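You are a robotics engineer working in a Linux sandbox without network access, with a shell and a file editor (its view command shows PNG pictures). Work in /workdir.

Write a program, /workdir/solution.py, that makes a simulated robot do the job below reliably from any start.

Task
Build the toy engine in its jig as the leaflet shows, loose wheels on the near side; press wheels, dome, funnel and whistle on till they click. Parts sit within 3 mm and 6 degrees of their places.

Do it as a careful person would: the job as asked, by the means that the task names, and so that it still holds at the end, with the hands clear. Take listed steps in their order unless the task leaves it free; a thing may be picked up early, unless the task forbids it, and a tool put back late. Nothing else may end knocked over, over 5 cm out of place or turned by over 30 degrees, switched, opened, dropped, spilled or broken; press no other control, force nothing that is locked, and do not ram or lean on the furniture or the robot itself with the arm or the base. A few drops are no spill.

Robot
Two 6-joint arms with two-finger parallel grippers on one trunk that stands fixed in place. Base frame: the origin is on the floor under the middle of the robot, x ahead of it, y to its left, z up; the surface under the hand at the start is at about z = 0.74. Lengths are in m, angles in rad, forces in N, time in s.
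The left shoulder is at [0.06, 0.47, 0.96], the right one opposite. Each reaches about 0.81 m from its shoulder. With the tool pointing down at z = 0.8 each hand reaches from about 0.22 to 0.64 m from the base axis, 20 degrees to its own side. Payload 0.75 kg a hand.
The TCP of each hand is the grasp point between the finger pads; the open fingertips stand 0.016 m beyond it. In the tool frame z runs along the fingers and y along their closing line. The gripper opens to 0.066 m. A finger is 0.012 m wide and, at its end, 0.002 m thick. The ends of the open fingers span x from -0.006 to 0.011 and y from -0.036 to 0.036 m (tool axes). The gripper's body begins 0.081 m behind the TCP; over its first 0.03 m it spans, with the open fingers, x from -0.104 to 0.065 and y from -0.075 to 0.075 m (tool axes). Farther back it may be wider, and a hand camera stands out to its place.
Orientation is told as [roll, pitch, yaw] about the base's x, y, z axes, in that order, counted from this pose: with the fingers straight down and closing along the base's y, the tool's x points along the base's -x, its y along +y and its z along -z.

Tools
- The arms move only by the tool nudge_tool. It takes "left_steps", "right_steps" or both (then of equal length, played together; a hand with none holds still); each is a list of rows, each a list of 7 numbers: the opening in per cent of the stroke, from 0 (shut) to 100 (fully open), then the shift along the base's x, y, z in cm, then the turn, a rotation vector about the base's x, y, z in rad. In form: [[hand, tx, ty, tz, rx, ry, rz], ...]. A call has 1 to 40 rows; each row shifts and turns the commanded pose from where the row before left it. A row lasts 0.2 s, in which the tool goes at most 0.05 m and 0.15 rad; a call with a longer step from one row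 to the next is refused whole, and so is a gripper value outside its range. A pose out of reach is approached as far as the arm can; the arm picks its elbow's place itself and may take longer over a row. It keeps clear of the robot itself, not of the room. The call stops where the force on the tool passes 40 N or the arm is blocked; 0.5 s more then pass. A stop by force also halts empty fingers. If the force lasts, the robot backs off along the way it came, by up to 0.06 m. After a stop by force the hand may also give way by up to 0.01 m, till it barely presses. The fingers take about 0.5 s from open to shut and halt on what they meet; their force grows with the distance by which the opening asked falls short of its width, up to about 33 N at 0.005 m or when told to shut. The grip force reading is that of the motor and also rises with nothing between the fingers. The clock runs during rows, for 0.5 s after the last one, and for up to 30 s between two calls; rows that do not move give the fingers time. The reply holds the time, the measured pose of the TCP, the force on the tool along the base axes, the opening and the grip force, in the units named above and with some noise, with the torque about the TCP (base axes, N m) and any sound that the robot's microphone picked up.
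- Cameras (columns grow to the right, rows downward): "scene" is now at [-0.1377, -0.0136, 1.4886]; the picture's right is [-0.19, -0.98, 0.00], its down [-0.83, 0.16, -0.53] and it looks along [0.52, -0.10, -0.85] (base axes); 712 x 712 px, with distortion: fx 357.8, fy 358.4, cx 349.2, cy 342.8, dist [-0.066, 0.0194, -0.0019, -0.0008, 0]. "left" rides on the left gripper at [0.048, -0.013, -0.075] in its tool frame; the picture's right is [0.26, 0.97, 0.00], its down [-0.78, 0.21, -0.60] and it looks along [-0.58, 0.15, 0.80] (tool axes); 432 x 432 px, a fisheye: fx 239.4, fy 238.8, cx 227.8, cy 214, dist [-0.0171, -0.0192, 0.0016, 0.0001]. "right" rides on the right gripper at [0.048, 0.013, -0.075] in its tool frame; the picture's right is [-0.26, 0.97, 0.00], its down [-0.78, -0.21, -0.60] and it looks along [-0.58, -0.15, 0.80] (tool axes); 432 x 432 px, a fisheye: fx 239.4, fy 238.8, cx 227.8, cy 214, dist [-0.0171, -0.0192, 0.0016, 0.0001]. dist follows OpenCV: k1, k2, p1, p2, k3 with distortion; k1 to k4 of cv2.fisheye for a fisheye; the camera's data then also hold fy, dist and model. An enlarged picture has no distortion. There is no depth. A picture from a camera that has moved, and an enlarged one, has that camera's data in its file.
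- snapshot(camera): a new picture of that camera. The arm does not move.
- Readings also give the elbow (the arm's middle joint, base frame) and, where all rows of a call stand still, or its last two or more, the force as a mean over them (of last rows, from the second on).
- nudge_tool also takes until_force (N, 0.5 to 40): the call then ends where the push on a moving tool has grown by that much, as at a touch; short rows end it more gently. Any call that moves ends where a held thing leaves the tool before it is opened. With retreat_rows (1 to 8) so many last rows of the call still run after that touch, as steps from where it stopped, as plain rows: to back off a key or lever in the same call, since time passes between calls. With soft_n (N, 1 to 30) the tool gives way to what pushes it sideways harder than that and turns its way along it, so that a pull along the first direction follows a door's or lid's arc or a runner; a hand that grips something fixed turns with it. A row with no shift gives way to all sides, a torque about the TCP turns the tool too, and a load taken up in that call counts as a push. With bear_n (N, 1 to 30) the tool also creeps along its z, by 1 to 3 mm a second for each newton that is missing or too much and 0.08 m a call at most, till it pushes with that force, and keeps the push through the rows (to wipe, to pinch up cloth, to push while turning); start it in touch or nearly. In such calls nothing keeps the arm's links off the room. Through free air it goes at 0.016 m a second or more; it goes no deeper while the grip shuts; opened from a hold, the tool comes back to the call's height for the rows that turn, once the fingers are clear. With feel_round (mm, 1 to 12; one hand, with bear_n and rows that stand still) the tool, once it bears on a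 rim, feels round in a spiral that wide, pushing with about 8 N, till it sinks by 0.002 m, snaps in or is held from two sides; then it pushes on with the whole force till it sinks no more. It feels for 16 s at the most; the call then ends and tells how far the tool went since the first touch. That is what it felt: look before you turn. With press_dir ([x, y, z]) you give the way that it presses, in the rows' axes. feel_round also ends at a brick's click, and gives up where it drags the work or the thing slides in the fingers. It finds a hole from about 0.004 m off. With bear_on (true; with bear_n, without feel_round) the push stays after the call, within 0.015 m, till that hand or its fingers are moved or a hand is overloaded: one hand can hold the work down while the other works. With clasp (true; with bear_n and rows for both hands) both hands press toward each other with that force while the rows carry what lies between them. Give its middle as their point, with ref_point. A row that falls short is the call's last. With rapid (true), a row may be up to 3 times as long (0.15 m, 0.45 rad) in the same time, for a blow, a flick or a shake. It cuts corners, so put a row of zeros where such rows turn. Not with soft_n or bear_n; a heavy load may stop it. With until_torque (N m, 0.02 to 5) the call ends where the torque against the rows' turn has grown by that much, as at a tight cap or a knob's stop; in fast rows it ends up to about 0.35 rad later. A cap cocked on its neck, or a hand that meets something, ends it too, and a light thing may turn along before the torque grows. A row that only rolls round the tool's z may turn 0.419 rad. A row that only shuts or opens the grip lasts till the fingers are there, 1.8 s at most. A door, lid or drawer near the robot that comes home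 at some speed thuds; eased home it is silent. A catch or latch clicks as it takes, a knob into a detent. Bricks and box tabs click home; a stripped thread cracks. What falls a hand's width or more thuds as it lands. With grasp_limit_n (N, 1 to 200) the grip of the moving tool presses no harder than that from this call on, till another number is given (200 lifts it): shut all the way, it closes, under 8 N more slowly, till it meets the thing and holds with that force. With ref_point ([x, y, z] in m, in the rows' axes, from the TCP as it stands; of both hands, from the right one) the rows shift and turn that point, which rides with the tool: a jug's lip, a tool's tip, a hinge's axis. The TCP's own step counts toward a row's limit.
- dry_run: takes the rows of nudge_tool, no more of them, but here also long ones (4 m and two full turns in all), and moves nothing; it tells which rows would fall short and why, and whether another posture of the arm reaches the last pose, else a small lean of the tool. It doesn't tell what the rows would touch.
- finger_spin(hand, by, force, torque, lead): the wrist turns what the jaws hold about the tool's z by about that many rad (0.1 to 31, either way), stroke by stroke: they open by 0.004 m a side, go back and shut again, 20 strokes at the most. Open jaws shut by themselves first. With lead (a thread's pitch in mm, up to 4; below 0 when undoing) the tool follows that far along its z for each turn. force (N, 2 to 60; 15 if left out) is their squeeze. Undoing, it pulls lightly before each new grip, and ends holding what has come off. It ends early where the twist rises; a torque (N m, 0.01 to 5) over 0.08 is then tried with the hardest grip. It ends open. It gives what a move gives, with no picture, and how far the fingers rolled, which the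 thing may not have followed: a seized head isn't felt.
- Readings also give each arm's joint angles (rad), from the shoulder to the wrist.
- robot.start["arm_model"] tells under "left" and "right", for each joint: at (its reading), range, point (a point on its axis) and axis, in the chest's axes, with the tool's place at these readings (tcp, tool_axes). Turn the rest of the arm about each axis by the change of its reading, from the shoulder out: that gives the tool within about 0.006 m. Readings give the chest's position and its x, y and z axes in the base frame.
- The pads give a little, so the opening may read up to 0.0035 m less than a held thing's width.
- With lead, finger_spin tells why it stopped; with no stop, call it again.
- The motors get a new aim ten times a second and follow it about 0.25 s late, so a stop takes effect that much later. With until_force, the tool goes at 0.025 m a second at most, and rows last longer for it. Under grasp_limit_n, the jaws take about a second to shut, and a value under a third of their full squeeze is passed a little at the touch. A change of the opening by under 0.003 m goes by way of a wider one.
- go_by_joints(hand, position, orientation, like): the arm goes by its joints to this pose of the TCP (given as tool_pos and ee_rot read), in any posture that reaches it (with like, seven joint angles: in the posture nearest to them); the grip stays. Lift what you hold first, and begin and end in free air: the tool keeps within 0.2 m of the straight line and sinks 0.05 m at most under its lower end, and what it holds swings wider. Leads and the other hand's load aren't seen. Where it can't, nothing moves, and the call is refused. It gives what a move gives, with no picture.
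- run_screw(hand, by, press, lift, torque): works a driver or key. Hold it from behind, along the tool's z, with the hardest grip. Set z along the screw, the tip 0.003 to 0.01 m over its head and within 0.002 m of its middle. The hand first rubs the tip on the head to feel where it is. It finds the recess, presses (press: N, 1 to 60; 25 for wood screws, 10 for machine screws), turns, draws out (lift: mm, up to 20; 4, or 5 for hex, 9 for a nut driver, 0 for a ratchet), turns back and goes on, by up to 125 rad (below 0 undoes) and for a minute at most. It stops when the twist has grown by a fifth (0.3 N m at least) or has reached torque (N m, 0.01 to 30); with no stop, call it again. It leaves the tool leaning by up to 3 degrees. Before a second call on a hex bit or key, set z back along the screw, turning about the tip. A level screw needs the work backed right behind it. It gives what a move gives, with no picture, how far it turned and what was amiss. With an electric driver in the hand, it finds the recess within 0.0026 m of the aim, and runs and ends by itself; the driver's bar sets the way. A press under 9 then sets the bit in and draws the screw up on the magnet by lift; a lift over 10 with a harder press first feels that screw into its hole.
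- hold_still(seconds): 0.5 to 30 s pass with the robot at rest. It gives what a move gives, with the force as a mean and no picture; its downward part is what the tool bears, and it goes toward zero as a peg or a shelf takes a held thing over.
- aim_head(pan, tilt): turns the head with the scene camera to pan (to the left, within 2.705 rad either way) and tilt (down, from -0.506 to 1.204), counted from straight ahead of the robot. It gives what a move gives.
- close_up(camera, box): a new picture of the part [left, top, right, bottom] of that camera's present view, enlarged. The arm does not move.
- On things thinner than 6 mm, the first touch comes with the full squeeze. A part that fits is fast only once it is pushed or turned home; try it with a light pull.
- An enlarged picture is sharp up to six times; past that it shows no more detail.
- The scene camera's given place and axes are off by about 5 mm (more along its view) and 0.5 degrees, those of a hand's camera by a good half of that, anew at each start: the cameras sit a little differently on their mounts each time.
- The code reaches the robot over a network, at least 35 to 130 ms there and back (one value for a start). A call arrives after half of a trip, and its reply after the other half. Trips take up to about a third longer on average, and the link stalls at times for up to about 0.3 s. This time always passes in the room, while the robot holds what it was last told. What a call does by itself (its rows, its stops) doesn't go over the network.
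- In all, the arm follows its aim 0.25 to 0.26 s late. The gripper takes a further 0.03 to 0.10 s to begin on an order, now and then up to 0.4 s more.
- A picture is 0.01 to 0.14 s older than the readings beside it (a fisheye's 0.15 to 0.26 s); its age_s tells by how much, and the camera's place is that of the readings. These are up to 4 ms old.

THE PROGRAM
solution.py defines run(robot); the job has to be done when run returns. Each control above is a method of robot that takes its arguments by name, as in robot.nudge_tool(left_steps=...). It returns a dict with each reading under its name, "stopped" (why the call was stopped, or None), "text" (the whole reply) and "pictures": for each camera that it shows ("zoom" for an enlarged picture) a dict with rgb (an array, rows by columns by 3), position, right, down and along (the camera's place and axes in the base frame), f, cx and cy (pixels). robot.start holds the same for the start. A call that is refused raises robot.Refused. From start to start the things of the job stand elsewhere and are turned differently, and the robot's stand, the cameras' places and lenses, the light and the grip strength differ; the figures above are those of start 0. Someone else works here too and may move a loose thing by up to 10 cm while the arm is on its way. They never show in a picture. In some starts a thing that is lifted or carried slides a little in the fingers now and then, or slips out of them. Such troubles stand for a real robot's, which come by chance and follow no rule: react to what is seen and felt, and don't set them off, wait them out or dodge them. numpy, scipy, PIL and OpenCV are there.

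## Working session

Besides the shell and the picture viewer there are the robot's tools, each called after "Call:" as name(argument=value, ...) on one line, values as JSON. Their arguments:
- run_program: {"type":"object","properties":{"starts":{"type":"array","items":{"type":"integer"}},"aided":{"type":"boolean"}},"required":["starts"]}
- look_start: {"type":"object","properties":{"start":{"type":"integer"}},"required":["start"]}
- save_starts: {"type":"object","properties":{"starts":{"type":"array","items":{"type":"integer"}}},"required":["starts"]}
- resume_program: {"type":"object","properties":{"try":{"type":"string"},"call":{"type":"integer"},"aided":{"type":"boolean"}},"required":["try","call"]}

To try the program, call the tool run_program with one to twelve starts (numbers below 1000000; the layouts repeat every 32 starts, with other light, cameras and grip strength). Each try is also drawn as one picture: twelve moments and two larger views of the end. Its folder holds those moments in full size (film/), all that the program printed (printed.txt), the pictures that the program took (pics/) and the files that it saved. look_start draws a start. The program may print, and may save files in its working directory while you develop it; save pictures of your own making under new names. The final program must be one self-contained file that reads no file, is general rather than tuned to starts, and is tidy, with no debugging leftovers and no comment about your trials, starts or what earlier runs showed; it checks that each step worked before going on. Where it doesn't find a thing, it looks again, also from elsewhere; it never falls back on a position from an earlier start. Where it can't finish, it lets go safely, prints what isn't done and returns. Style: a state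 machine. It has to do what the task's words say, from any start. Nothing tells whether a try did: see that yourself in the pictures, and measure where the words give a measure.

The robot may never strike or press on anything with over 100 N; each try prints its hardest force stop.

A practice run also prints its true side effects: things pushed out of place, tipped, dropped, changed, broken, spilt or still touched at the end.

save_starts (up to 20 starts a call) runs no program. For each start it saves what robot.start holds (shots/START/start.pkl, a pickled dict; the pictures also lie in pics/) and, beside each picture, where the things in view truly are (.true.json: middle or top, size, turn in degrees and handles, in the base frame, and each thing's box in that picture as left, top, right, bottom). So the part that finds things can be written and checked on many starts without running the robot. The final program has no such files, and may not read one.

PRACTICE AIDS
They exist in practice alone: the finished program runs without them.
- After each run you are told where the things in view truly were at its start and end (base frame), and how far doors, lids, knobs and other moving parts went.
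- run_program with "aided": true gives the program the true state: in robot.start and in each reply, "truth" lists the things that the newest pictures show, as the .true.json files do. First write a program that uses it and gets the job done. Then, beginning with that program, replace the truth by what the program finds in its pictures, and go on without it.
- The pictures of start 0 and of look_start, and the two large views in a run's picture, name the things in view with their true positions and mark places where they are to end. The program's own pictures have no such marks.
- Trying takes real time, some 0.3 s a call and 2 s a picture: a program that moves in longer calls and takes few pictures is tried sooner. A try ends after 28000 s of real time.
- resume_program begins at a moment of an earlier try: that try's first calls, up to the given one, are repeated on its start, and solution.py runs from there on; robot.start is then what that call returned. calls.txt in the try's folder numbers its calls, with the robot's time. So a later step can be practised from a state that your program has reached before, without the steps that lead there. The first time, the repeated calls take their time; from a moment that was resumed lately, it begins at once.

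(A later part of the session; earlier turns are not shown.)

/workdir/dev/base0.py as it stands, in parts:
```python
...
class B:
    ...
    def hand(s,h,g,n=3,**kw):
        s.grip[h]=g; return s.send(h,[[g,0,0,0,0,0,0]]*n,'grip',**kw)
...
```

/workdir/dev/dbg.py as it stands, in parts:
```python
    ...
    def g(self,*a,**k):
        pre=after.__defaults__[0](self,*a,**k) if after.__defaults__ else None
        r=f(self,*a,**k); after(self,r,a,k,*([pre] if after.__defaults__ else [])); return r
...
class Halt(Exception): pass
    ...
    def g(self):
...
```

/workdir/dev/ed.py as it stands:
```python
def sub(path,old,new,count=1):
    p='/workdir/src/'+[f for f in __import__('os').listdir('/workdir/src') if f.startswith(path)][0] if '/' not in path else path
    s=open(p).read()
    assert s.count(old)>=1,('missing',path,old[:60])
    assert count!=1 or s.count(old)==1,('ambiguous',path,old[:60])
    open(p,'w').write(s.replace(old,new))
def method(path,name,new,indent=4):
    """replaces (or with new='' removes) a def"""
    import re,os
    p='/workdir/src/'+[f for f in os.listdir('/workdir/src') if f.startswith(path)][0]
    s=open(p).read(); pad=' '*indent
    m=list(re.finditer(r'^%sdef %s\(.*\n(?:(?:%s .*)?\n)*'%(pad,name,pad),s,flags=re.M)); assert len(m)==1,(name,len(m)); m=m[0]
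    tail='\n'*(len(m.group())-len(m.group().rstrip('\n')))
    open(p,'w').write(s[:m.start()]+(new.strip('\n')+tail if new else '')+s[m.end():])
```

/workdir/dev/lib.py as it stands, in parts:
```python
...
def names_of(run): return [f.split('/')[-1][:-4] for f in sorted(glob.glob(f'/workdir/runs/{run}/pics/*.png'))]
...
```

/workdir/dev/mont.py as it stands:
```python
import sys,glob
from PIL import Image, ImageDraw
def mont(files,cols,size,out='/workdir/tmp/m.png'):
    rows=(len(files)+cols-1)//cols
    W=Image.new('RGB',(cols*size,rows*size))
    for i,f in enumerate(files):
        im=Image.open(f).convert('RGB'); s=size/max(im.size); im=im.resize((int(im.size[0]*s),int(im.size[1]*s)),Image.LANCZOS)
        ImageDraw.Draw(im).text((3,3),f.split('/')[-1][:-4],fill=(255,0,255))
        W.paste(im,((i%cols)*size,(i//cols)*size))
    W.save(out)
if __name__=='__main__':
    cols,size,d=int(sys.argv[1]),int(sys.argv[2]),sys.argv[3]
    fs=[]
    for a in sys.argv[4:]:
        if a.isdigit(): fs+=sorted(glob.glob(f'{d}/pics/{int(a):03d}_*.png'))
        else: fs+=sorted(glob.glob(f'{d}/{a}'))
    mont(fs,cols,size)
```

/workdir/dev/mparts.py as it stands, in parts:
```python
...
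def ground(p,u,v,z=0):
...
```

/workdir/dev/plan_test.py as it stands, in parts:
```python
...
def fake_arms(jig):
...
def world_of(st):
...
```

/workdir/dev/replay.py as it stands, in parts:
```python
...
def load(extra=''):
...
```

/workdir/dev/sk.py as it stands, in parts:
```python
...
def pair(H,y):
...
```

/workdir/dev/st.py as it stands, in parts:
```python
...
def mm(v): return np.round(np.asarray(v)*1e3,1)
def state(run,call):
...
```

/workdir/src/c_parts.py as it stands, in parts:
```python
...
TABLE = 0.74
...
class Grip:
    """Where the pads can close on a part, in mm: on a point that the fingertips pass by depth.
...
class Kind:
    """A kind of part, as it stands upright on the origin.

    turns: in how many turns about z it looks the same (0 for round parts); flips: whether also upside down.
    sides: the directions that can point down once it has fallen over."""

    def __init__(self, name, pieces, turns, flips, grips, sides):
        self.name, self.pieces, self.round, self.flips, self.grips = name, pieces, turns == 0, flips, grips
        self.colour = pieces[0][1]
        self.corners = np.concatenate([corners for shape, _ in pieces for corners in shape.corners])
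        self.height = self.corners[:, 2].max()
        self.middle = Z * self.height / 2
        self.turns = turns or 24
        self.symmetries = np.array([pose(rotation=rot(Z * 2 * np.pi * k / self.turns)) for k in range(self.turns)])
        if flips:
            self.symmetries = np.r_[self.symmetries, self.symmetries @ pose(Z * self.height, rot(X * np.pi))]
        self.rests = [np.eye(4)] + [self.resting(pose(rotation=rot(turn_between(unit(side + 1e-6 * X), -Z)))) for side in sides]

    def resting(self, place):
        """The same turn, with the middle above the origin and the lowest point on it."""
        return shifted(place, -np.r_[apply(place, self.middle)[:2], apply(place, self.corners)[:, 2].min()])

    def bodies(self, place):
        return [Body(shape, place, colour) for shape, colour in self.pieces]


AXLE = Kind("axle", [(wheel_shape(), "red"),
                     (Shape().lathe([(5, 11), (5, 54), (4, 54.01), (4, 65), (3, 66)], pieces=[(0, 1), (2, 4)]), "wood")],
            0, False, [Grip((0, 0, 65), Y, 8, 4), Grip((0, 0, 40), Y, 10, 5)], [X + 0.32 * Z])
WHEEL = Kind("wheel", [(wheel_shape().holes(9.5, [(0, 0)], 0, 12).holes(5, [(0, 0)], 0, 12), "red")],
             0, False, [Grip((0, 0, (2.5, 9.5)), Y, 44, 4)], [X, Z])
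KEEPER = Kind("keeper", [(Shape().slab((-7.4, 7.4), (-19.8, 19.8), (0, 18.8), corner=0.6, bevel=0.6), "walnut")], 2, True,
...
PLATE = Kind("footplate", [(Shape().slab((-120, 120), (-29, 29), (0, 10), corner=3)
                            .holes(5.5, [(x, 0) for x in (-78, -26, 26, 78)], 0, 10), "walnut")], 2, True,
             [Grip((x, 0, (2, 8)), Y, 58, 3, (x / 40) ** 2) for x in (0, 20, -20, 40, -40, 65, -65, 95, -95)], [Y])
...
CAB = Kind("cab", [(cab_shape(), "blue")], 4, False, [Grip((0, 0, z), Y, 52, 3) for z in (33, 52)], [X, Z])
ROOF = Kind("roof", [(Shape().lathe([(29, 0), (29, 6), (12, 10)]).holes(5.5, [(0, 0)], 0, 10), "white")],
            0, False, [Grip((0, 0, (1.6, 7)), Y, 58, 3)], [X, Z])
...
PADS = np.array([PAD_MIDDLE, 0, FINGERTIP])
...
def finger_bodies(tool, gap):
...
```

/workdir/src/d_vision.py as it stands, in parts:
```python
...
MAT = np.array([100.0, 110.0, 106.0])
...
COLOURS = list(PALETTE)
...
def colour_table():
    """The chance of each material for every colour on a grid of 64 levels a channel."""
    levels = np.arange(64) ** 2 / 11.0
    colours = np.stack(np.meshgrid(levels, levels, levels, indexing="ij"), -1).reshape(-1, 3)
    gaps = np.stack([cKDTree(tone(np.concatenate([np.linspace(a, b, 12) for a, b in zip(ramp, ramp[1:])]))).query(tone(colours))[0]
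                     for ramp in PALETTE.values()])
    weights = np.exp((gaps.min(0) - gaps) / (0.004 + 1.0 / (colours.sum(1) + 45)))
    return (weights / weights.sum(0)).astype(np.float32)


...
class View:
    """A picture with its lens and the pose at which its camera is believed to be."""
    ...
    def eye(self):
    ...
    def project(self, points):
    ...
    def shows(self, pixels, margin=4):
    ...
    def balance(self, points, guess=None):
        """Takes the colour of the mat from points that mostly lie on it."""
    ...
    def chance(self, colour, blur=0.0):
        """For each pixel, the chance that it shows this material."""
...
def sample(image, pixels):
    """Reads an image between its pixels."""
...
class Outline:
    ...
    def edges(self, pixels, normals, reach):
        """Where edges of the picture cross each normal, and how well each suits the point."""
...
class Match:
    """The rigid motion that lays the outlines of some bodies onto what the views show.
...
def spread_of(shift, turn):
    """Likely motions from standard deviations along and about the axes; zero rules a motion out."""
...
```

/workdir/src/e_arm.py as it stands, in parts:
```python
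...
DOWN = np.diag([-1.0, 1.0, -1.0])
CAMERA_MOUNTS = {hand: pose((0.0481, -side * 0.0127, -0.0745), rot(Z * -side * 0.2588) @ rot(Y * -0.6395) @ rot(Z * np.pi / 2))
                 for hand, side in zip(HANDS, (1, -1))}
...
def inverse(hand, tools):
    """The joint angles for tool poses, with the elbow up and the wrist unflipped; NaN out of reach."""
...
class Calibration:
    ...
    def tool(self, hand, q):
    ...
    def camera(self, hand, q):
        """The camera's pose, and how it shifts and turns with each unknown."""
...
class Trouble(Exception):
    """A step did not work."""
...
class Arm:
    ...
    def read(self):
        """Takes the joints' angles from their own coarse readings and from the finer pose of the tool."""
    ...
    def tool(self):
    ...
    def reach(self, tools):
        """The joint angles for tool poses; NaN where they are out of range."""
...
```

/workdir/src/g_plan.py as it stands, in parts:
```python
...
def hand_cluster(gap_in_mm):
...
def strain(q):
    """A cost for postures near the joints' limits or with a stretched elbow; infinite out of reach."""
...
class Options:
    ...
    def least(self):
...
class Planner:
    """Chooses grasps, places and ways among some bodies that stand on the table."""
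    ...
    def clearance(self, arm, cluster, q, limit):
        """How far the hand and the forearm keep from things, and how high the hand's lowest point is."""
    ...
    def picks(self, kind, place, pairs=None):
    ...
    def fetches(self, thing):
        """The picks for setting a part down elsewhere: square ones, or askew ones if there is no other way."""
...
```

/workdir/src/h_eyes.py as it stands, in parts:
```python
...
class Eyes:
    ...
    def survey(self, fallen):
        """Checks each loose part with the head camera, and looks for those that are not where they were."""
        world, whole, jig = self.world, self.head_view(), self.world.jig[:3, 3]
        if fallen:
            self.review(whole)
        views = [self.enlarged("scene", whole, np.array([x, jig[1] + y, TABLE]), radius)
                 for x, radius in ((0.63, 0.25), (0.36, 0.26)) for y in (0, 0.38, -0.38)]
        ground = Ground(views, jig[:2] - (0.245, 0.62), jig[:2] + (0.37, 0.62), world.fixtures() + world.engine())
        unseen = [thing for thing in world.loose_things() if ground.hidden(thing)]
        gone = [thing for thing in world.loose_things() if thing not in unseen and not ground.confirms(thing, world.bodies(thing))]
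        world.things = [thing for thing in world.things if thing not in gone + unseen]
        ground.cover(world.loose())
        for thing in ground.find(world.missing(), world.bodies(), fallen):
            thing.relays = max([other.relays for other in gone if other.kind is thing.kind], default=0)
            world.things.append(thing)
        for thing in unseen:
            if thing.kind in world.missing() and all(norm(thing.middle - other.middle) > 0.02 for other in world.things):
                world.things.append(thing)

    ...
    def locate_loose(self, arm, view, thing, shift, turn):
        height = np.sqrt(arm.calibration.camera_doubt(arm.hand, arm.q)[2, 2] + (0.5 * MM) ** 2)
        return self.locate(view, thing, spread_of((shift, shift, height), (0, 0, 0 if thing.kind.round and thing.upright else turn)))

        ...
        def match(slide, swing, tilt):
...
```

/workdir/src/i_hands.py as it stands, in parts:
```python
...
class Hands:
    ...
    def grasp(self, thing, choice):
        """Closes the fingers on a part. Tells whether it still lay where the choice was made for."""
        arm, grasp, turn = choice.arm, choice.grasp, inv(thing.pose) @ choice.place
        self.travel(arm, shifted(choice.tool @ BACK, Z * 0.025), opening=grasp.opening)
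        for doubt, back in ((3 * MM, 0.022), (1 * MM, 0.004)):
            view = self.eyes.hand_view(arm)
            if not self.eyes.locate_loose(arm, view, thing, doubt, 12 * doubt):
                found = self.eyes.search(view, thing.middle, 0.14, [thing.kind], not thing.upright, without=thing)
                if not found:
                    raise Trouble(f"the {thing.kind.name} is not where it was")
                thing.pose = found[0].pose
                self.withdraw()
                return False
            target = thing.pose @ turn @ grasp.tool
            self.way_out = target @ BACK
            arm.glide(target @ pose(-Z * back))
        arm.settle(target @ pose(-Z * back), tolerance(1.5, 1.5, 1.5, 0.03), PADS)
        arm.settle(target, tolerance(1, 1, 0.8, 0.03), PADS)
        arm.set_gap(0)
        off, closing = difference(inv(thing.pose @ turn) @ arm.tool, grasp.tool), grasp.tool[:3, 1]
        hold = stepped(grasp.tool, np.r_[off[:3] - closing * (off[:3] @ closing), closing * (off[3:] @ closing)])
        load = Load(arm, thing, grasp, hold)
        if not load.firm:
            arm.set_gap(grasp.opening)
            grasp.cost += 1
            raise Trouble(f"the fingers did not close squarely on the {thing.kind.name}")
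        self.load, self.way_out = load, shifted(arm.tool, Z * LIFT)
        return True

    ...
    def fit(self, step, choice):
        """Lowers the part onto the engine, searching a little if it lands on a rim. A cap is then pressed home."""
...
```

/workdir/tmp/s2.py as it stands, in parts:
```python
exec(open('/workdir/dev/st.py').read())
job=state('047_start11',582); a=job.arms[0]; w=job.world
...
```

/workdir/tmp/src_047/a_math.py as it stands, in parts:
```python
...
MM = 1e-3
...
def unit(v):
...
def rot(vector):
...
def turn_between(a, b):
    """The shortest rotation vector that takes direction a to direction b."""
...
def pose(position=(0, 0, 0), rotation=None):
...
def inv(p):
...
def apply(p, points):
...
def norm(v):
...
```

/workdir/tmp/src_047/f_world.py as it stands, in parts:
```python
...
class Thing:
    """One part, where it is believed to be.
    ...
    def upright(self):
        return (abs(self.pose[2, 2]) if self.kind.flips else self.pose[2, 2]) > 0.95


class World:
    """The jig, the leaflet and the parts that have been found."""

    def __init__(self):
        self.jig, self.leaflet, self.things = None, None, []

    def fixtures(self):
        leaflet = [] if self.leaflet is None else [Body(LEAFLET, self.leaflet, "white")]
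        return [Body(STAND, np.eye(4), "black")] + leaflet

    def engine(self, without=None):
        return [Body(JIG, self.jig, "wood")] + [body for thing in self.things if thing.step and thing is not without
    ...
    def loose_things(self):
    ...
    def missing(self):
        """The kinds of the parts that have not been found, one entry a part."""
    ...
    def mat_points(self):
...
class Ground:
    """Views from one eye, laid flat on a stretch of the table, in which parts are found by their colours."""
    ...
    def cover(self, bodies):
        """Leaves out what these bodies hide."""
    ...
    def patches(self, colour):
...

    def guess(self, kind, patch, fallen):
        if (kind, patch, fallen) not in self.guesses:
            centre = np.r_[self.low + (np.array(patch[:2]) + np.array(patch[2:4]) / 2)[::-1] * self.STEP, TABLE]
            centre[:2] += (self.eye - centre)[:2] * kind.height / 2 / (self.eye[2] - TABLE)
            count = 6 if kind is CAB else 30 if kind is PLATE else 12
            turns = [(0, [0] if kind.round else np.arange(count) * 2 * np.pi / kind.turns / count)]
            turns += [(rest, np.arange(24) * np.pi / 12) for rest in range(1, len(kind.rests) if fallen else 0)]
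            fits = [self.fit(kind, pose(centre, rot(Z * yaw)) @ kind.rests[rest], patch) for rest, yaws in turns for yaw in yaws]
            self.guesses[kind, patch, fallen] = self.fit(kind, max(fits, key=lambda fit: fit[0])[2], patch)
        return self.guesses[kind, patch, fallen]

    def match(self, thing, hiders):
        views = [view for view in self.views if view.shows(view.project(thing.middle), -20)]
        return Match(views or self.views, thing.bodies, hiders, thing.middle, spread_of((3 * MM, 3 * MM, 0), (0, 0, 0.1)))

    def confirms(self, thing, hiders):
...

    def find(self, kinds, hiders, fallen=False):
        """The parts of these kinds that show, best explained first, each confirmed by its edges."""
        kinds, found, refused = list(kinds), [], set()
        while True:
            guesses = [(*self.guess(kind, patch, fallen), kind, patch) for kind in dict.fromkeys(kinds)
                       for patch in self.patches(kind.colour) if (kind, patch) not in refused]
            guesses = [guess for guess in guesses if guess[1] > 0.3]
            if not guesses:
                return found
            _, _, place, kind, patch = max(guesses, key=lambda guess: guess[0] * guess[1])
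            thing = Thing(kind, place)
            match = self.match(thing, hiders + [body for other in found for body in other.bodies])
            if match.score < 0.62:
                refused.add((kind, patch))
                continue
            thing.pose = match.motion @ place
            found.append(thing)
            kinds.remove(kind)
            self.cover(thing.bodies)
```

View /workdir/tmp/m.png

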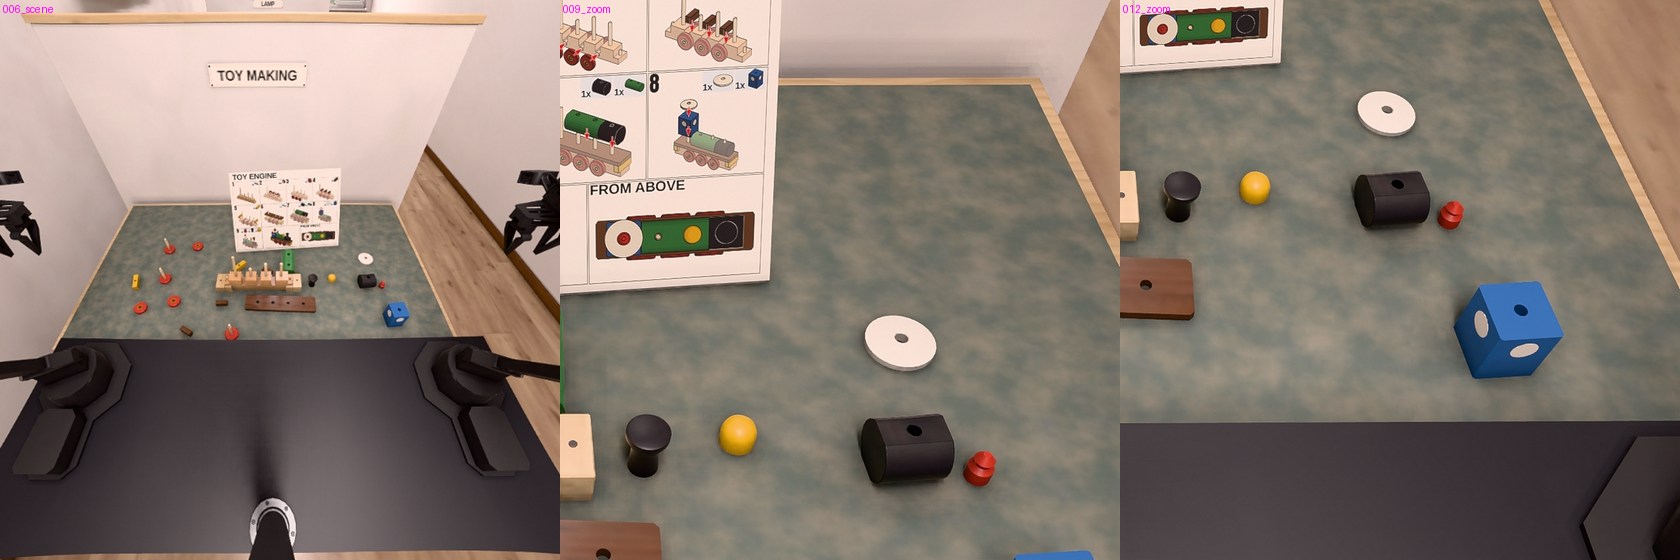

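```bash
cd /workdir; cat > tmp/s3.py <<'E'
exec(open('/workdir/dev/st.py').read())
jig,leaf,things=pickle.load(open('runs/047_start2/world.pkl','rb')); w=World(); w.jig=jig; w.leaflet=leaf
whole=View(load('047_start2',6)); whole.balance(w.mat_points()); views=[]
for n in range(7,13): v=View(load('047_start2',n)); v.balance(w.mat_points(),whole.mat); views.append(v)
j=jig[:3,3]; g=Ground(views,j[:2]-(.245,.62),j[:2]+(.37,.62),w.fixtures()+w.engine())
print(g.patches('white'))
for k in (2,5):
    v=views[k]; uv=v.project(np.array([.557,-.35,.748])); c=sample(v.image,uv[None])[0]; print(v.mat,c,c*MAT/v.mat,{col:round(float(sample(v.chance(col),uv[None])[0]),2) for col in COLOURS})
for pa in g.patches('white'):
    b=g.guess(ROOF,pa,False); t=Thing(ROOF,b[2]); print(b[:2],t.middle,g.match(t,w.bodies()).score)
E
python3 tmp/s3.py; grep -h SLID runs/04[2-7]*/o.txt | sed 's/  */ /g' | cut -c1-120 | head -30
```

```text
[(np.int32(115), np.int32(232), np.int32(38), np.int32(39), np.int32(1142))]
[124.71 121.23 108.76] [249.42 224.8  213.15] [199.99 203.96 207.75] {'mat': 0.0, 'wood': 0.0, 'walnut': 0.46, 'red': 0.0, 'yellow': 0.0, 'green': 0.0, 'blue': 0.0, 'white': 0.54, 'black': 0.0}
[126.84 123.   110.33] [249.69 225.54 212.55] [196.85 201.7  204.2 ] {'mat': 0.0, 'wood': 0.01, 'walnut': 0.36, 'red': 0.0, 'yellow': 0.0, 'green': 0.0, 'blue': 0.0, 'white': 0.62, 'black': 0.0}
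(368.6524353027344, np.float32(0.26675284)) [ 0.56 -0.37  0.74] 0.8954602126083456
 182 held v26 0.56 0.93 0.88 n 132 True SLID [ 2. -0.2 2.3 112.1 3.4 -92.3] gap 52.7
 231 held v31 0.55 0.77 0.77 n 297 True SLID [-1.6 0.5 -1.7 -0.6 13.9 2. ] gap 6.6
 418 held v60 0.44 0.81 0.81 n 310 True SLID [ 2.7 -0.1 1.8 4.3 52.7 1.8] gap 6.6
 502 held v81 0.62 0.81 0.82 n 285 True SLID [ 0.7 -0.1 -0.4 4.8 -22.7 1.8] gap 6.7
 636 held v96 0.23 0.69 0.70 n 160 True SLID [-1.5 0.2 -0.9 -4.6 31. 5.4] gap 6.1
 175 held v26 0.65 0.88 0.93 n 134 True SLID [ 1.7 -0.2 1.8 105.7 3.5 -86.8] gap 53.1
 273 held v37 0.55 0.80 0.81 n 240 True SLID [ 1.6 0.8 0.5 2.2 -7. -10.7] gap 6.9
 329 held v49 0.50 0.81 0.81 n 254 True SLID [ 2.2 0.5 3. 0.2 47.2 -0.2] gap 6.5
 543 held v80 0.44 0.79 0.81 n 241 True SLID [ 1.1 0.4 -0.8 3.4 42.3 -7.1] gap 6.8
 206 held v31 0.35 0.66 0.66 n 406 True SLID [ -1.7 -0.5 1.8 6.9 28.2 -12.2] gap 6.5
 529 held v80 0.35 0.78 0.80 n 151 True SLID [ 3. 1.3 1.3 -0.8 17.7 -14.2] gap 6.5
 677 held v97 0.20 0.74 0.74 n 131 True SLID [ 0.9 -1.2 0. 16.5 106.6 4. ] gap 6.3
 847 held v142 0.46 0.77 0.82 n 98 True SLID [-2.5 -1.6 0.6 15.4 15.2 14.6] gap 6.2
 333 held v55 0.27 0.83 0.83 n 190 True SLID [-1.3 0.4 -1.6 1.1 23.3 -2.5] gap 6.4
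 456 held v70 0.25 0.73 0.71 n 214 True SLID [-0.4 0.2 -0.9 12.2 69.6 -5.2] gap 6.4
 646 held v117 0.43 0.75 0.75 n 182 True SLID [ 1.3 -0.1 0.2 0.9 -28.4 11.4] gap 6.5
 931 held v165 0.26 0.76 0.76 n 206 True SLID [-2.3 -0.1 -0.9 6.8 48. -2.3] gap 6.6
 246 held v35 0.51 0.74 0.74 n 255 True SLID [ 2.2 0.3 2. 2.2 -14.2 0.1] gap 6.6
 336 held v52 0.49 0.73 0.76 n 287 True SLID [ -3. 1.4 -0.5 -0.3 -3.9 -25. ] gap 6.7
 703 held v100 0.47 0.68 0.69 n 185 True SLID [ 2.6 0.3 3.6 -0. 37.2 -1.2] gap 6.9
 186 held v26 0.28 0.42 0.98 n 132 True SLID [ -0.4 0.3 1.3 164. -34.5 -161.4] gap 51.7
 602 held v100 0.78 0.97 0.97 n 65 True SLID [-2.6 0.1 -0.9 -2.6 -2.2 -5.1] gap 42.7
 175 held v26 0.33 1.00 1.00 n 179 True SLID [ 0.1 2. 1.7 -37.1 -43.7 81.9] gap 57.8
 178 held v26 0.67 0.95 0.94 n 134 True SLID [ 1.2 -0.1 1.9 99.8 18.2 -87.4] gap 53.4
 178 held v26 0.31 1.00 1.00 n 180 True SLID [ 0.3 2.2 1.2 -41.3 -19.7 81.4] gap 57.7
 182 held v27 0.77 0.98 0.98 n 130 True SLID [ -0.7 6.9 1.6 -70.1 10.9 -113.5] gap 51.5
 344 held v46 0.44 0.78 0.78 n 284 True SLID [ 2.5 0.3 3.8 6.4 58. -2.8] gap 6.4
 753 held v102 0.78 0.94 0.96 n 49 True SLID [ -1. -1.4 1.6 74. -26.3 24.6] gap 14.1
```

```bash
cd /workdir; python3 dev/mont.py 3 600 runs/047_start15 v085.jpg v087.jpg v13[0-1].jpg; grep -E 'PLAN.*wheel' runs/047_start15/o.txt | cut -c1-120
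```

```text
 467 PLAN s320 [the wheel at +0 mm] wheel at [295. 386.] left lean 36>54 w 44.0 cost 0.6+2.1 FIT 1s
 602 PLAN s432 [the wheel at +0 mm] wheel at [437. 296.] left lean 36>54 w 44.0 cost 0.6+2.1 FIT 1s
 661 PLAN s483 [the wheel at +52 mm] wheel at [448. 222.] left lean 36>55 w 44.0 cost 0.6+3.5 FIT 0s
 711 PLAN s528 [the wheel at -52 mm] wheel at [406. -13.] right lean 36>55 w 44.0 cost 0.7+3.2 FIT 0s
```

View /workdir/tmp/m.png

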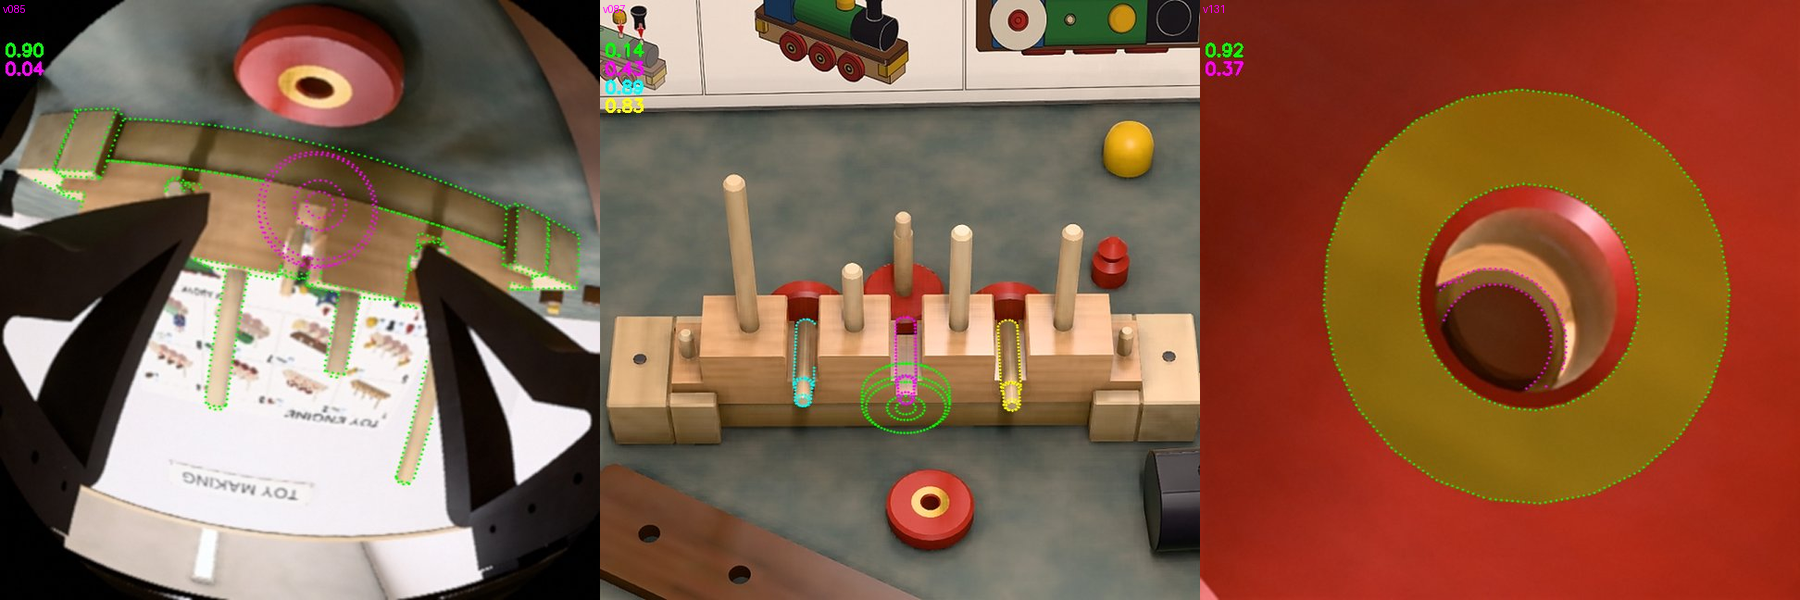

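```bash
cd /workdir; cat > tmp/e.py <<'E'
import sys; sys.path.insert(0,'/workdir/dev')
from ed import *
sub('c','[Grip((0, 0, (2.5, 9.5)), Y, 44, 4)], [X, Z])','[Grip((0, 0, (2.5, 9.5)), Y, 44, 4)], [X])')
sub('d','''    return (weights / weights.sum(0)).astype(np.float32)
''','''    chances, glaring = weights / weights.sum(0), np.ix_([COLOURS.index("walnut"), COLOURS.index("white")], colours.sum(1) > 520)
    chances[glaring] = chances[glaring].sum(0)
    return chances.astype(np.float32)
''')
sub('d','''on a grid of 64 levels a channel."""''','''on a grid of 64 levels a channel. Walnut in glare looks white."""''')
sub('c','''    sides: the directions that can point down once it has fallen over."""

    def __init__(self, name, pieces, turns, flips, grips, sides):''','''    sides: the directions that can point down once it has fallen over; props: more of them if it leans on something."""

    def __init__(self, name, pieces, turns, flips, grips, sides, props=()):''')
sub('c','''        self.rests = [np.eye(4)] + [self.resting(pose(rotation=rot(turn_between(unit(side + 1e-6 * X), -Z)))) for side in sides]
''','''        self.lies = [self.resting(pose(rotation=rot(turn_between(unit(side + 1e-6 * X), -Z)))) for side in (-Z, *sides, *props)]
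        self.rests = self.lies[:1 + len(sides)]
''')
sub('c','[X + 0.32 * Z])','[X + 0.32 * Z], [X - 0.3 * Z, X - Z, X - 2.5 * Z])')
sub('c','[Grip((0, 0, (2.5, 9.5)), Y, 44, 4)], [X])','[Grip((0, 0, (2.5, 9.5)), Y, 44, 4)], [X], [X - 0.6 * Z, X - 2.5 * Z])')
method('f','guess','''    def guess(self, kind, patch, fallen):
        """The best fit to a patch for each way that the part can lie, the best first; standing is likelier."""
        if (kind, patch, fallen) not in self.guesses:
            centre = np.r_[self.low + (np.array(patch[:2]) + np.array(patch[2:4]) / 2)[::-1] * self.STEP, TABLE]
            centre[:2] += (self.eye - centre)[:2] * kind.height / 2 / (self.eye[2] - TABLE)
            count = 6 if kind is CAB else 30 if kind is PLATE else 12
            upright, fits = [0] if kind.round else np.arange(count) * 2 * np.pi / kind.turns / count, []
            for k, lie in enumerate(kind.lies if fallen else kind.lies[:1]):
                places = [pose(centre, rot(Z * yaw)) @ lie for yaw in (np.arange(24) * np.pi / 12 if k else upright)]
                area, share, place = self.fit(kind, max((self.fit(kind, place, patch) for place in places), key=lambda fit: fit[0])[2], patch)
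                fits.append((area * (0.9 if k else 1), share, place))
            self.guesses[kind, patch, fallen] = sorted(fits, key=lambda fit: -fit[0])
        return self.guesses[kind, patch, fallen]
''')
method('f','match','''    def match(self, thing, hiders):
        views = [view for view in self.views if view.shows(view.project(thing.middle), -20)]
        return Match(views or self.views, thing.bodies, hiders, thing.middle, thing.doubt(3 * MM, 0, 0.1))
''')
method('f','find','''    def find(self, kinds, hiders, fallen=False):
        """The parts of these kinds that show, best explained first, each confirmed by its edges."""
        kinds, found, refused = list(kinds), [], set()
        while True:
            guesses = [(*self.guess(kind, patch, fallen)[0][:2], kind, patch) for kind in dict.fromkeys(kinds)
                       for patch in self.patches(kind.colour) if (kind, patch) not in refused]
            guesses = [guess for guess in guesses if guess[1] > 0.3]
            if not guesses:
                return found
            most, _, kind, patch = max(guesses, key=lambda guess: guess[0] * guess[1])
            things = [Thing(kind, place) for area, _, place in self.guess(kind, patch, fallen) if area > 0.6 * most]
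            matches = [(self.match(thing, hiders + [body for other in found for body in other.bodies]), thing) for thing in things]
            match, thing = max(matches, key=lambda pair: pair[0].score + 0.06 * (pair[1].upright - pair[1].propped))
            if match.score < 0.62:
                refused.add((kind, patch))
                continue
            thing.pose = match.motion @ thing.pose
            found.append(thing)
            kinds.remove(kind)
            self.cover(thing.bodies)
''')
sub('f','''self.pose[2, 2]) > 0.95
''','''self.pose[2, 2]) > 0.95

    @property
    def propped(self):
        """Whether it lies as it only can when it leans on something."""
        slants = np.abs([np.arccos(place[2, 2].clip(-1, 1)) - np.pi / 2 for place in [self.pose] + self.kind.rests])
        return np.abs(slants[1:] - slants[0]).min() > 0.02 if self.kind.flips else \\
            min(abs(rest[2, 2] - self.pose[2, 2]) for rest in self.kind.rests) > 0.005

    def doubt(self, shift, height, turn):
        """Its likely motions on the table; one that leans may also tilt."""
        tilt = turn * self.propped
        return spread_of((shift, shift, max(height, 0.01 * tilt)), (tilt, tilt, 0 if self.kind.round and self.upright and not tilt else turn))
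''')
sub('h','''spread_of((shift, shift, height), (0, 0, 0 if thing.kind.round and thing.upright else turn)))''','''thing.doubt(shift, height, turn))''')
sub('h','''        for thing in ground.find(world.missing(), world.bodies(), fallen):
            thing.relays = max([other.relays for other in gone if other.kind is thing.kind], default=0)
            world.things.append(thing)
''','''        for thing in ground.find(world.missing(), world.bodies(), fallen):
            thing.relays = max([other.relays for other in gone if other.kind is thing.kind], default=0)
            if not any(other.kind is thing.kind and norm(other.middle - thing.middle) < 0.025 for other in unseen):
                world.things.append(thing)
''')
sub('i','''                if not found:
                    raise Trouble(''','''                if not found:
                    self.world.things.remove(thing)
                    raise Trouble(''')
sub('i','''[thing.kind], not thing.upright, without=thing)''','''[thing.kind], True, without=thing)''')
E
python3 tmp/e.py; python3 - <<'E'
import sys; sys.path.insert(0,'/workdir/dev')
from ed import *
method('f','propped','''    def propped(self):
        """Whether it lies as it only can when it leans on something."""
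        ups = (self.pose @ self.kind.symmetries)[:, 2, :3]
        return max((ups @ rest[2, :3]).max() for rest in self.kind.rests) < (0.99 if self.kind.round else 0.998)
''')
E
cat > tmp/s4.py <<'E'
exec(open('/workdir/dev/st.py').read())
job=state('047_start2',431); w=job.world; t=[t for t in w.loose_things() if t.kind is AXLE][0]; w.things.remove(t)
ns=names_of('047_start2'); i=[k for k,n in enumerate(ns) if n.endswith('scene')][-1]
whole=View(load('047_start2',ns[i])); whole.balance(w.mat_points()); views=[]
for n in ns[i+2:i+8]: v=View(load('047_start2',n)); v.balance(w.mat_points(),whole.mat); views.append(v)
w.things=[t for t in w.things if t.kind is not ROOF]
j=w.jig[:3,3]; g=Ground(views,j[:2]-(.245,.62),j[:2]+(.37,.62),w.bodies()); t0=time.time()
for t in g.find(w.missing(),w.bodies(),True): print(t.kind.name,mm(apply(inv(w.jig),t.middle)),t.pose[:3,2],t.propped,t.upright)
print(time.time()-t0)
for n in ns:
    if int(n[:3])>385 and n[4:] in('left','right'):
        v=View(load('047_start2',n)); v.rgb=load('047_start2',n)['rgb']; v.balance(w.mat_points(),job.eyes.mats[n[4:]]); tool=v.pose@inv(CAMERA_MOUNTS[n[4:]]); cal=job.arms[0].calibration
        q=inverse(n[4:],tool); v.pose=cal.camera(n[4:],q)[0]; v.fingers=finger_bodies(cal.tool(n[4:],q),.066)
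        known=v.fingers+w.bodies(); t0=time.time(); g=Ground([v],j[:2]-.2,j[:2]+.2,known)
        print(n,mm(v.eye-j).round(),[(mm(apply(inv(w.jig),t.middle)),t.pose[:3,2],t.propped,round(g.match(t,known).score,2)) for t in g.find([AXLE],known,True)],'%.1f'%(time.time()-t0))
E
python3 tmp/s4.py
```

```text
Traceback (most recent call last):
  File "/workdir/tmp/s4.py", line 8, in <module>
    for t in g.find(w.missing(),w.bodies(),True): print(t.kind.name,mm(apply(inv(w.jig),t.middle)),t.pose[:3,2],t.propped,t.upright)
             ~~~~~~^^^^^^^^^^^^^^^^^^^^^^^^^^^^^
  File "/workdir/src/f_world.py", line 197, in find
    match, thing = max(matches, key=lambda pair: pair[0].score + 0.06 * (pair[1].upright - pair[1].propped))
                   ~~~^^^^^^^^^^^^^^^^^^^^^^^^^^^^^^^^^^^^^^^^^^^^^^^^^^^^^^^^^^^^^^^^^^^^^^^^^^^^^^^^^^^^^^
  File "/workdir/src/f_world.py", line 197, in <lambda>
    match, thing = max(matches, key=lambda pair: pair[0].score + 0.06 * (pair[1].upright - pair[1].propped))
                                                                         ~~~~~~~~~~~~~~~~^~~~~~~~~~~~~~~~~
TypeError: numpy boolean subtract, the `-` operator, is not supported, use the bitwise_xor, the `^` operator, or the logical_xor function instead.
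```

```bash
cd /workdir; sed -i 's/0.06 \* (pair\[1\].upright - pair\[1\].propped))/0.06 * pair[1].upright - 0.06 * pair[1].propped)/' src/f_world.py; python3 tmp/s4.py
```

```text
roof [ 127.6 -416.6    5. ] [0. 0. 1.] False True
2.6779348850250244
386_left [-143.  -66.   48.] [] 0.0
391_left [-142.  -66.   49.] [] 0.0
395_left [-140.  -66.   49.] [] 0.0
400_left [-89. 336. 139.] [] 0.0
410_left [-73. 332. 129.] [] 0.0
422_left [-214.  117.  316.] [] 0.1
425_left [-195.  359.  318.] [] 0.1
430_right [-175.  -91.  293.] [] 1.8
434_right [-213. -360.  298.] [] 2.5
438_left [122. 127. 276.] [(array([ 29.6, -56.6,  37.9]), array([-0.57, -0.07,  0.82]), np.True_, 0.88)] 2.1
441_left [130. 391. 272.] [(array([ 31.7, -73.8,  29.9]), array([-0.54, -0.71,  0.46]), np.True_, 0.76)] 2.7
445_left [-38. 330. 273.] [] 2.5
449_right [  74. -174.  296.] [(array([ 28.9, -50.2,  37.3]), array([-0.55, -0.08,  0.83]), np.True_, 0.97)] 4.2
453_right [ 138. -379.  292.] [] 0.1
457_right [ -26. -313.  290.] [(array([ 29.3, -46.9,  37.2]), array([-0.59,  0.05,  0.81]), np.True_, 0.87)] 3.1
```

```bash
cd /workdir; cat > tmp/r1.py <<'E'
exec(open('/workdir/dev/plan_test.py').read().split("if __name__")[0])
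w=world_of(1); arms=fake_arms(w.jig); j=w.jig[:3,3]; print(j, apply(inv(w.jig),w.leaflet[:3,3]))
pl=Planner(w,arms,w.fixtures()+w.engine())
turns=np.array([rot(Z*az)@rot(Y*-l)@rot(Z*sp)@DOWN for az in np.radians(np.arange(-100,101,10)) for l in np.radians([24,33,42,51,60,69,78]) for sp in np.radians(np.arange(0,360,30))])
t0=time.time()
for x in np.arange(.20,.039,-.02):
    row=''
    for y in np.arange(.2,-.201,-.02):
        p=j+(x,y,.005); tools=np.array([pose(p-t@PADS,t) for t in turns]); c='.'
        best=None
        for arm in arms:
            h=(tools[:,2,:3]@hand_cluster(0).corners.T).min(-1)+tools[:,2,3]-TABLE
            s=np.where(h>.001,strain(arm.reach(tools)),np.inf)
            for k in np.argsort(s)[:150]:
                if not np.isfinite(s[k]): break
                c='x' if c=='.' else c
                if pl.clearance(arm,hand_cluster(0),arm.reach(tools[k]),.01)[0]>.004: c=arm.hand[0] if c in 'x.' else 'B'; break
        g=pl.fetches(Thing(WHEEL,pose(j+(x,y,0)))).least()
        row+=' '+c+('#' if np.isfinite(g) else ' ')
    print('%4d'%(x*1e3),row,flush=True)
print(time.time()-t0)
for st in (1,3,6,9,10,12,14,15,0,7):
    w=world_of(st); arms=fake_arms(w.jig); pl=Planner(w,arms,w.fixtures()+w.engine())
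    print(st,w.jig[:2,3],'leaf',mm(apply(inv(w.jig),w.leaflet[:3,3])[:2]),[(t.kind.name,mm(apply(inv(w.jig),t.middle)[:2]).round().tolist(),round(np.degrees(np.arctan2(t.pose[1,0],t.pose[0,0]))),round(pl.fetches(t).least(),1)) for t in w.loose_things() if pl.picks(t.kind,t.pose).least()>4])
E
python3 tmp/r1.py | sed 's/np.float64//g'
```

```text
[ 0.53 -0.    0.74] [0.25 0.06 0.  ]
 200  l  .  .  .  .  .  .  .  .  .  .  .  .  .  .  .  .  .  .  r  r 
 180  l# l# l  l  .  .  .  .  .  .  .  .  .  .  .  .  .  r  r# r# r#
 160  l# l# l# l# l# .  .  .  .  .  .  .  .  .  .  .  r# r# r# r# r#
 140  l# l# l# l# l# l# x  .  .  .  .  .  .  .  x  r# r# r# r# r# r#
 120  l# l# l# l# l# l# x  x  .  .  .  .  x  x  x  r# r# r# r# r# r#
 100  l# l# l# l# l# l# l  x  x  x  .  x  x  x  r  r# r# r# r# r# r#
  80  l# l# l# l# l  l  l  x  x  x  x  x  x  x  r  r  r# r# r# r# r#
  60  l# l# l# l  l  l  x  x  x  x  x  x  x  x  x  r  r  r# r# r# r#
  40  l# l# l# x# x  x  x  x  x  x  x  x  x  x  x  x  x  x# r# r# r#
17.30058240890503
1 [ 0.53 -0.  ] leaf [245.7  61.6] [('wheel', [118.0, 76.0], -2, inf), ('buffer beam', [57.0, 51.0], 0, inf)]
3 [ 0.54 -0.04] leaf [239.8  70. ] [('buffer beam', [75.0, -1.0], 83, inf)]
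6 [ 0.48 -0.  ] leaf [ 237.8 -113.1] [('boiler', [164.0, -31.0], 96, (3.8)), ('buffer beam', [74.0, -9.0], -3, inf)]
9 [ 0.43 -0.11] leaf [238.8 -12.3] []
10 [ 0.48 -0.09] leaf [267.3   9.6] [('boiler', [168.0, -7.0], 114, inf), ('buffer beam', [138.0, 97.0], 148, inf)]
12 [ 0.49 -0.01] leaf [261.8 -50.4] [('dome', [73.0, 31.0], 2, inf)]
14 [ 0.49 -0.11] leaf [257.1 -75.5] [('wheel', [104.0, 52.0], 0, inf)]
15 [ 0.48 -0.  ] leaf [222.4  15.4] [('cab', [82.0, -44.0], 75, (1.6))]
0 [ 0.48 -0.2 ] leaf [260.6  62. ] [('footplate', [151.0, 7.0], 98, (1.3))]
7 [0.47 0.1 ] leaf [225.  -81.5] []
```

```bash
cd /workdir && wc -l src/*.py && ls dev runs | head -100
```

```text
    90 src/a_math.py
   160 src/b_shape.py
   190 src/c_parts.py
   283 src/d_vision.py
   320 src/e_arm.py
   206 src/f_world.py
   436 src/g_plan.py
   198 src/h_eyes.py
   374 src/i_hands.py
   130 src/j_job.py
  2387 total
dev:
an5.py
an6.py
an7.py
ax.py
base0.py
build.py
col.py
col2.py
col3.py
col4.py
dbg.py
det.py
det2.py
e1.py
e10.py
e11.py
e12.py
e13.py
e14.py
e15.py
e16.py
e17.py
e18.py
e19.py
e2.py
e20.py
e21.py
e3.py
e4.py
e5.py
e6.py
e7.py
e8.py
e9.py
ed.py
fitjig.py
fr.py
fr2.py
fr3.py
kin.py
kin2.py
kin3.py
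kin4.py
lib.py
log.sh
meas.py
mfing.py
mfing2.py
mfing3.py
mfing4.py
mjig.py
mk.py
mont.py
mparts.py
plan_test.py
replay.py
rev.py
sk.py
st.py
sum.sh
tip.py
x1.py
x2.py
x3.py

runs:
002_start0
003_start1
004_start0
005_start0
006_start0
006_start1
006_start10
006_start2
006_start5
006_start8
007_start0
007_start1
008_start0
009_start0
010_start0
011_start0
011_start1
012_start1
012_start3
012_start4
012_start6
012_start7
012_start9
013_start5
014_start5
015_start5
016_start5
017_start5
018_start5
019_start5
020_start5
021_start5
022_start5
```

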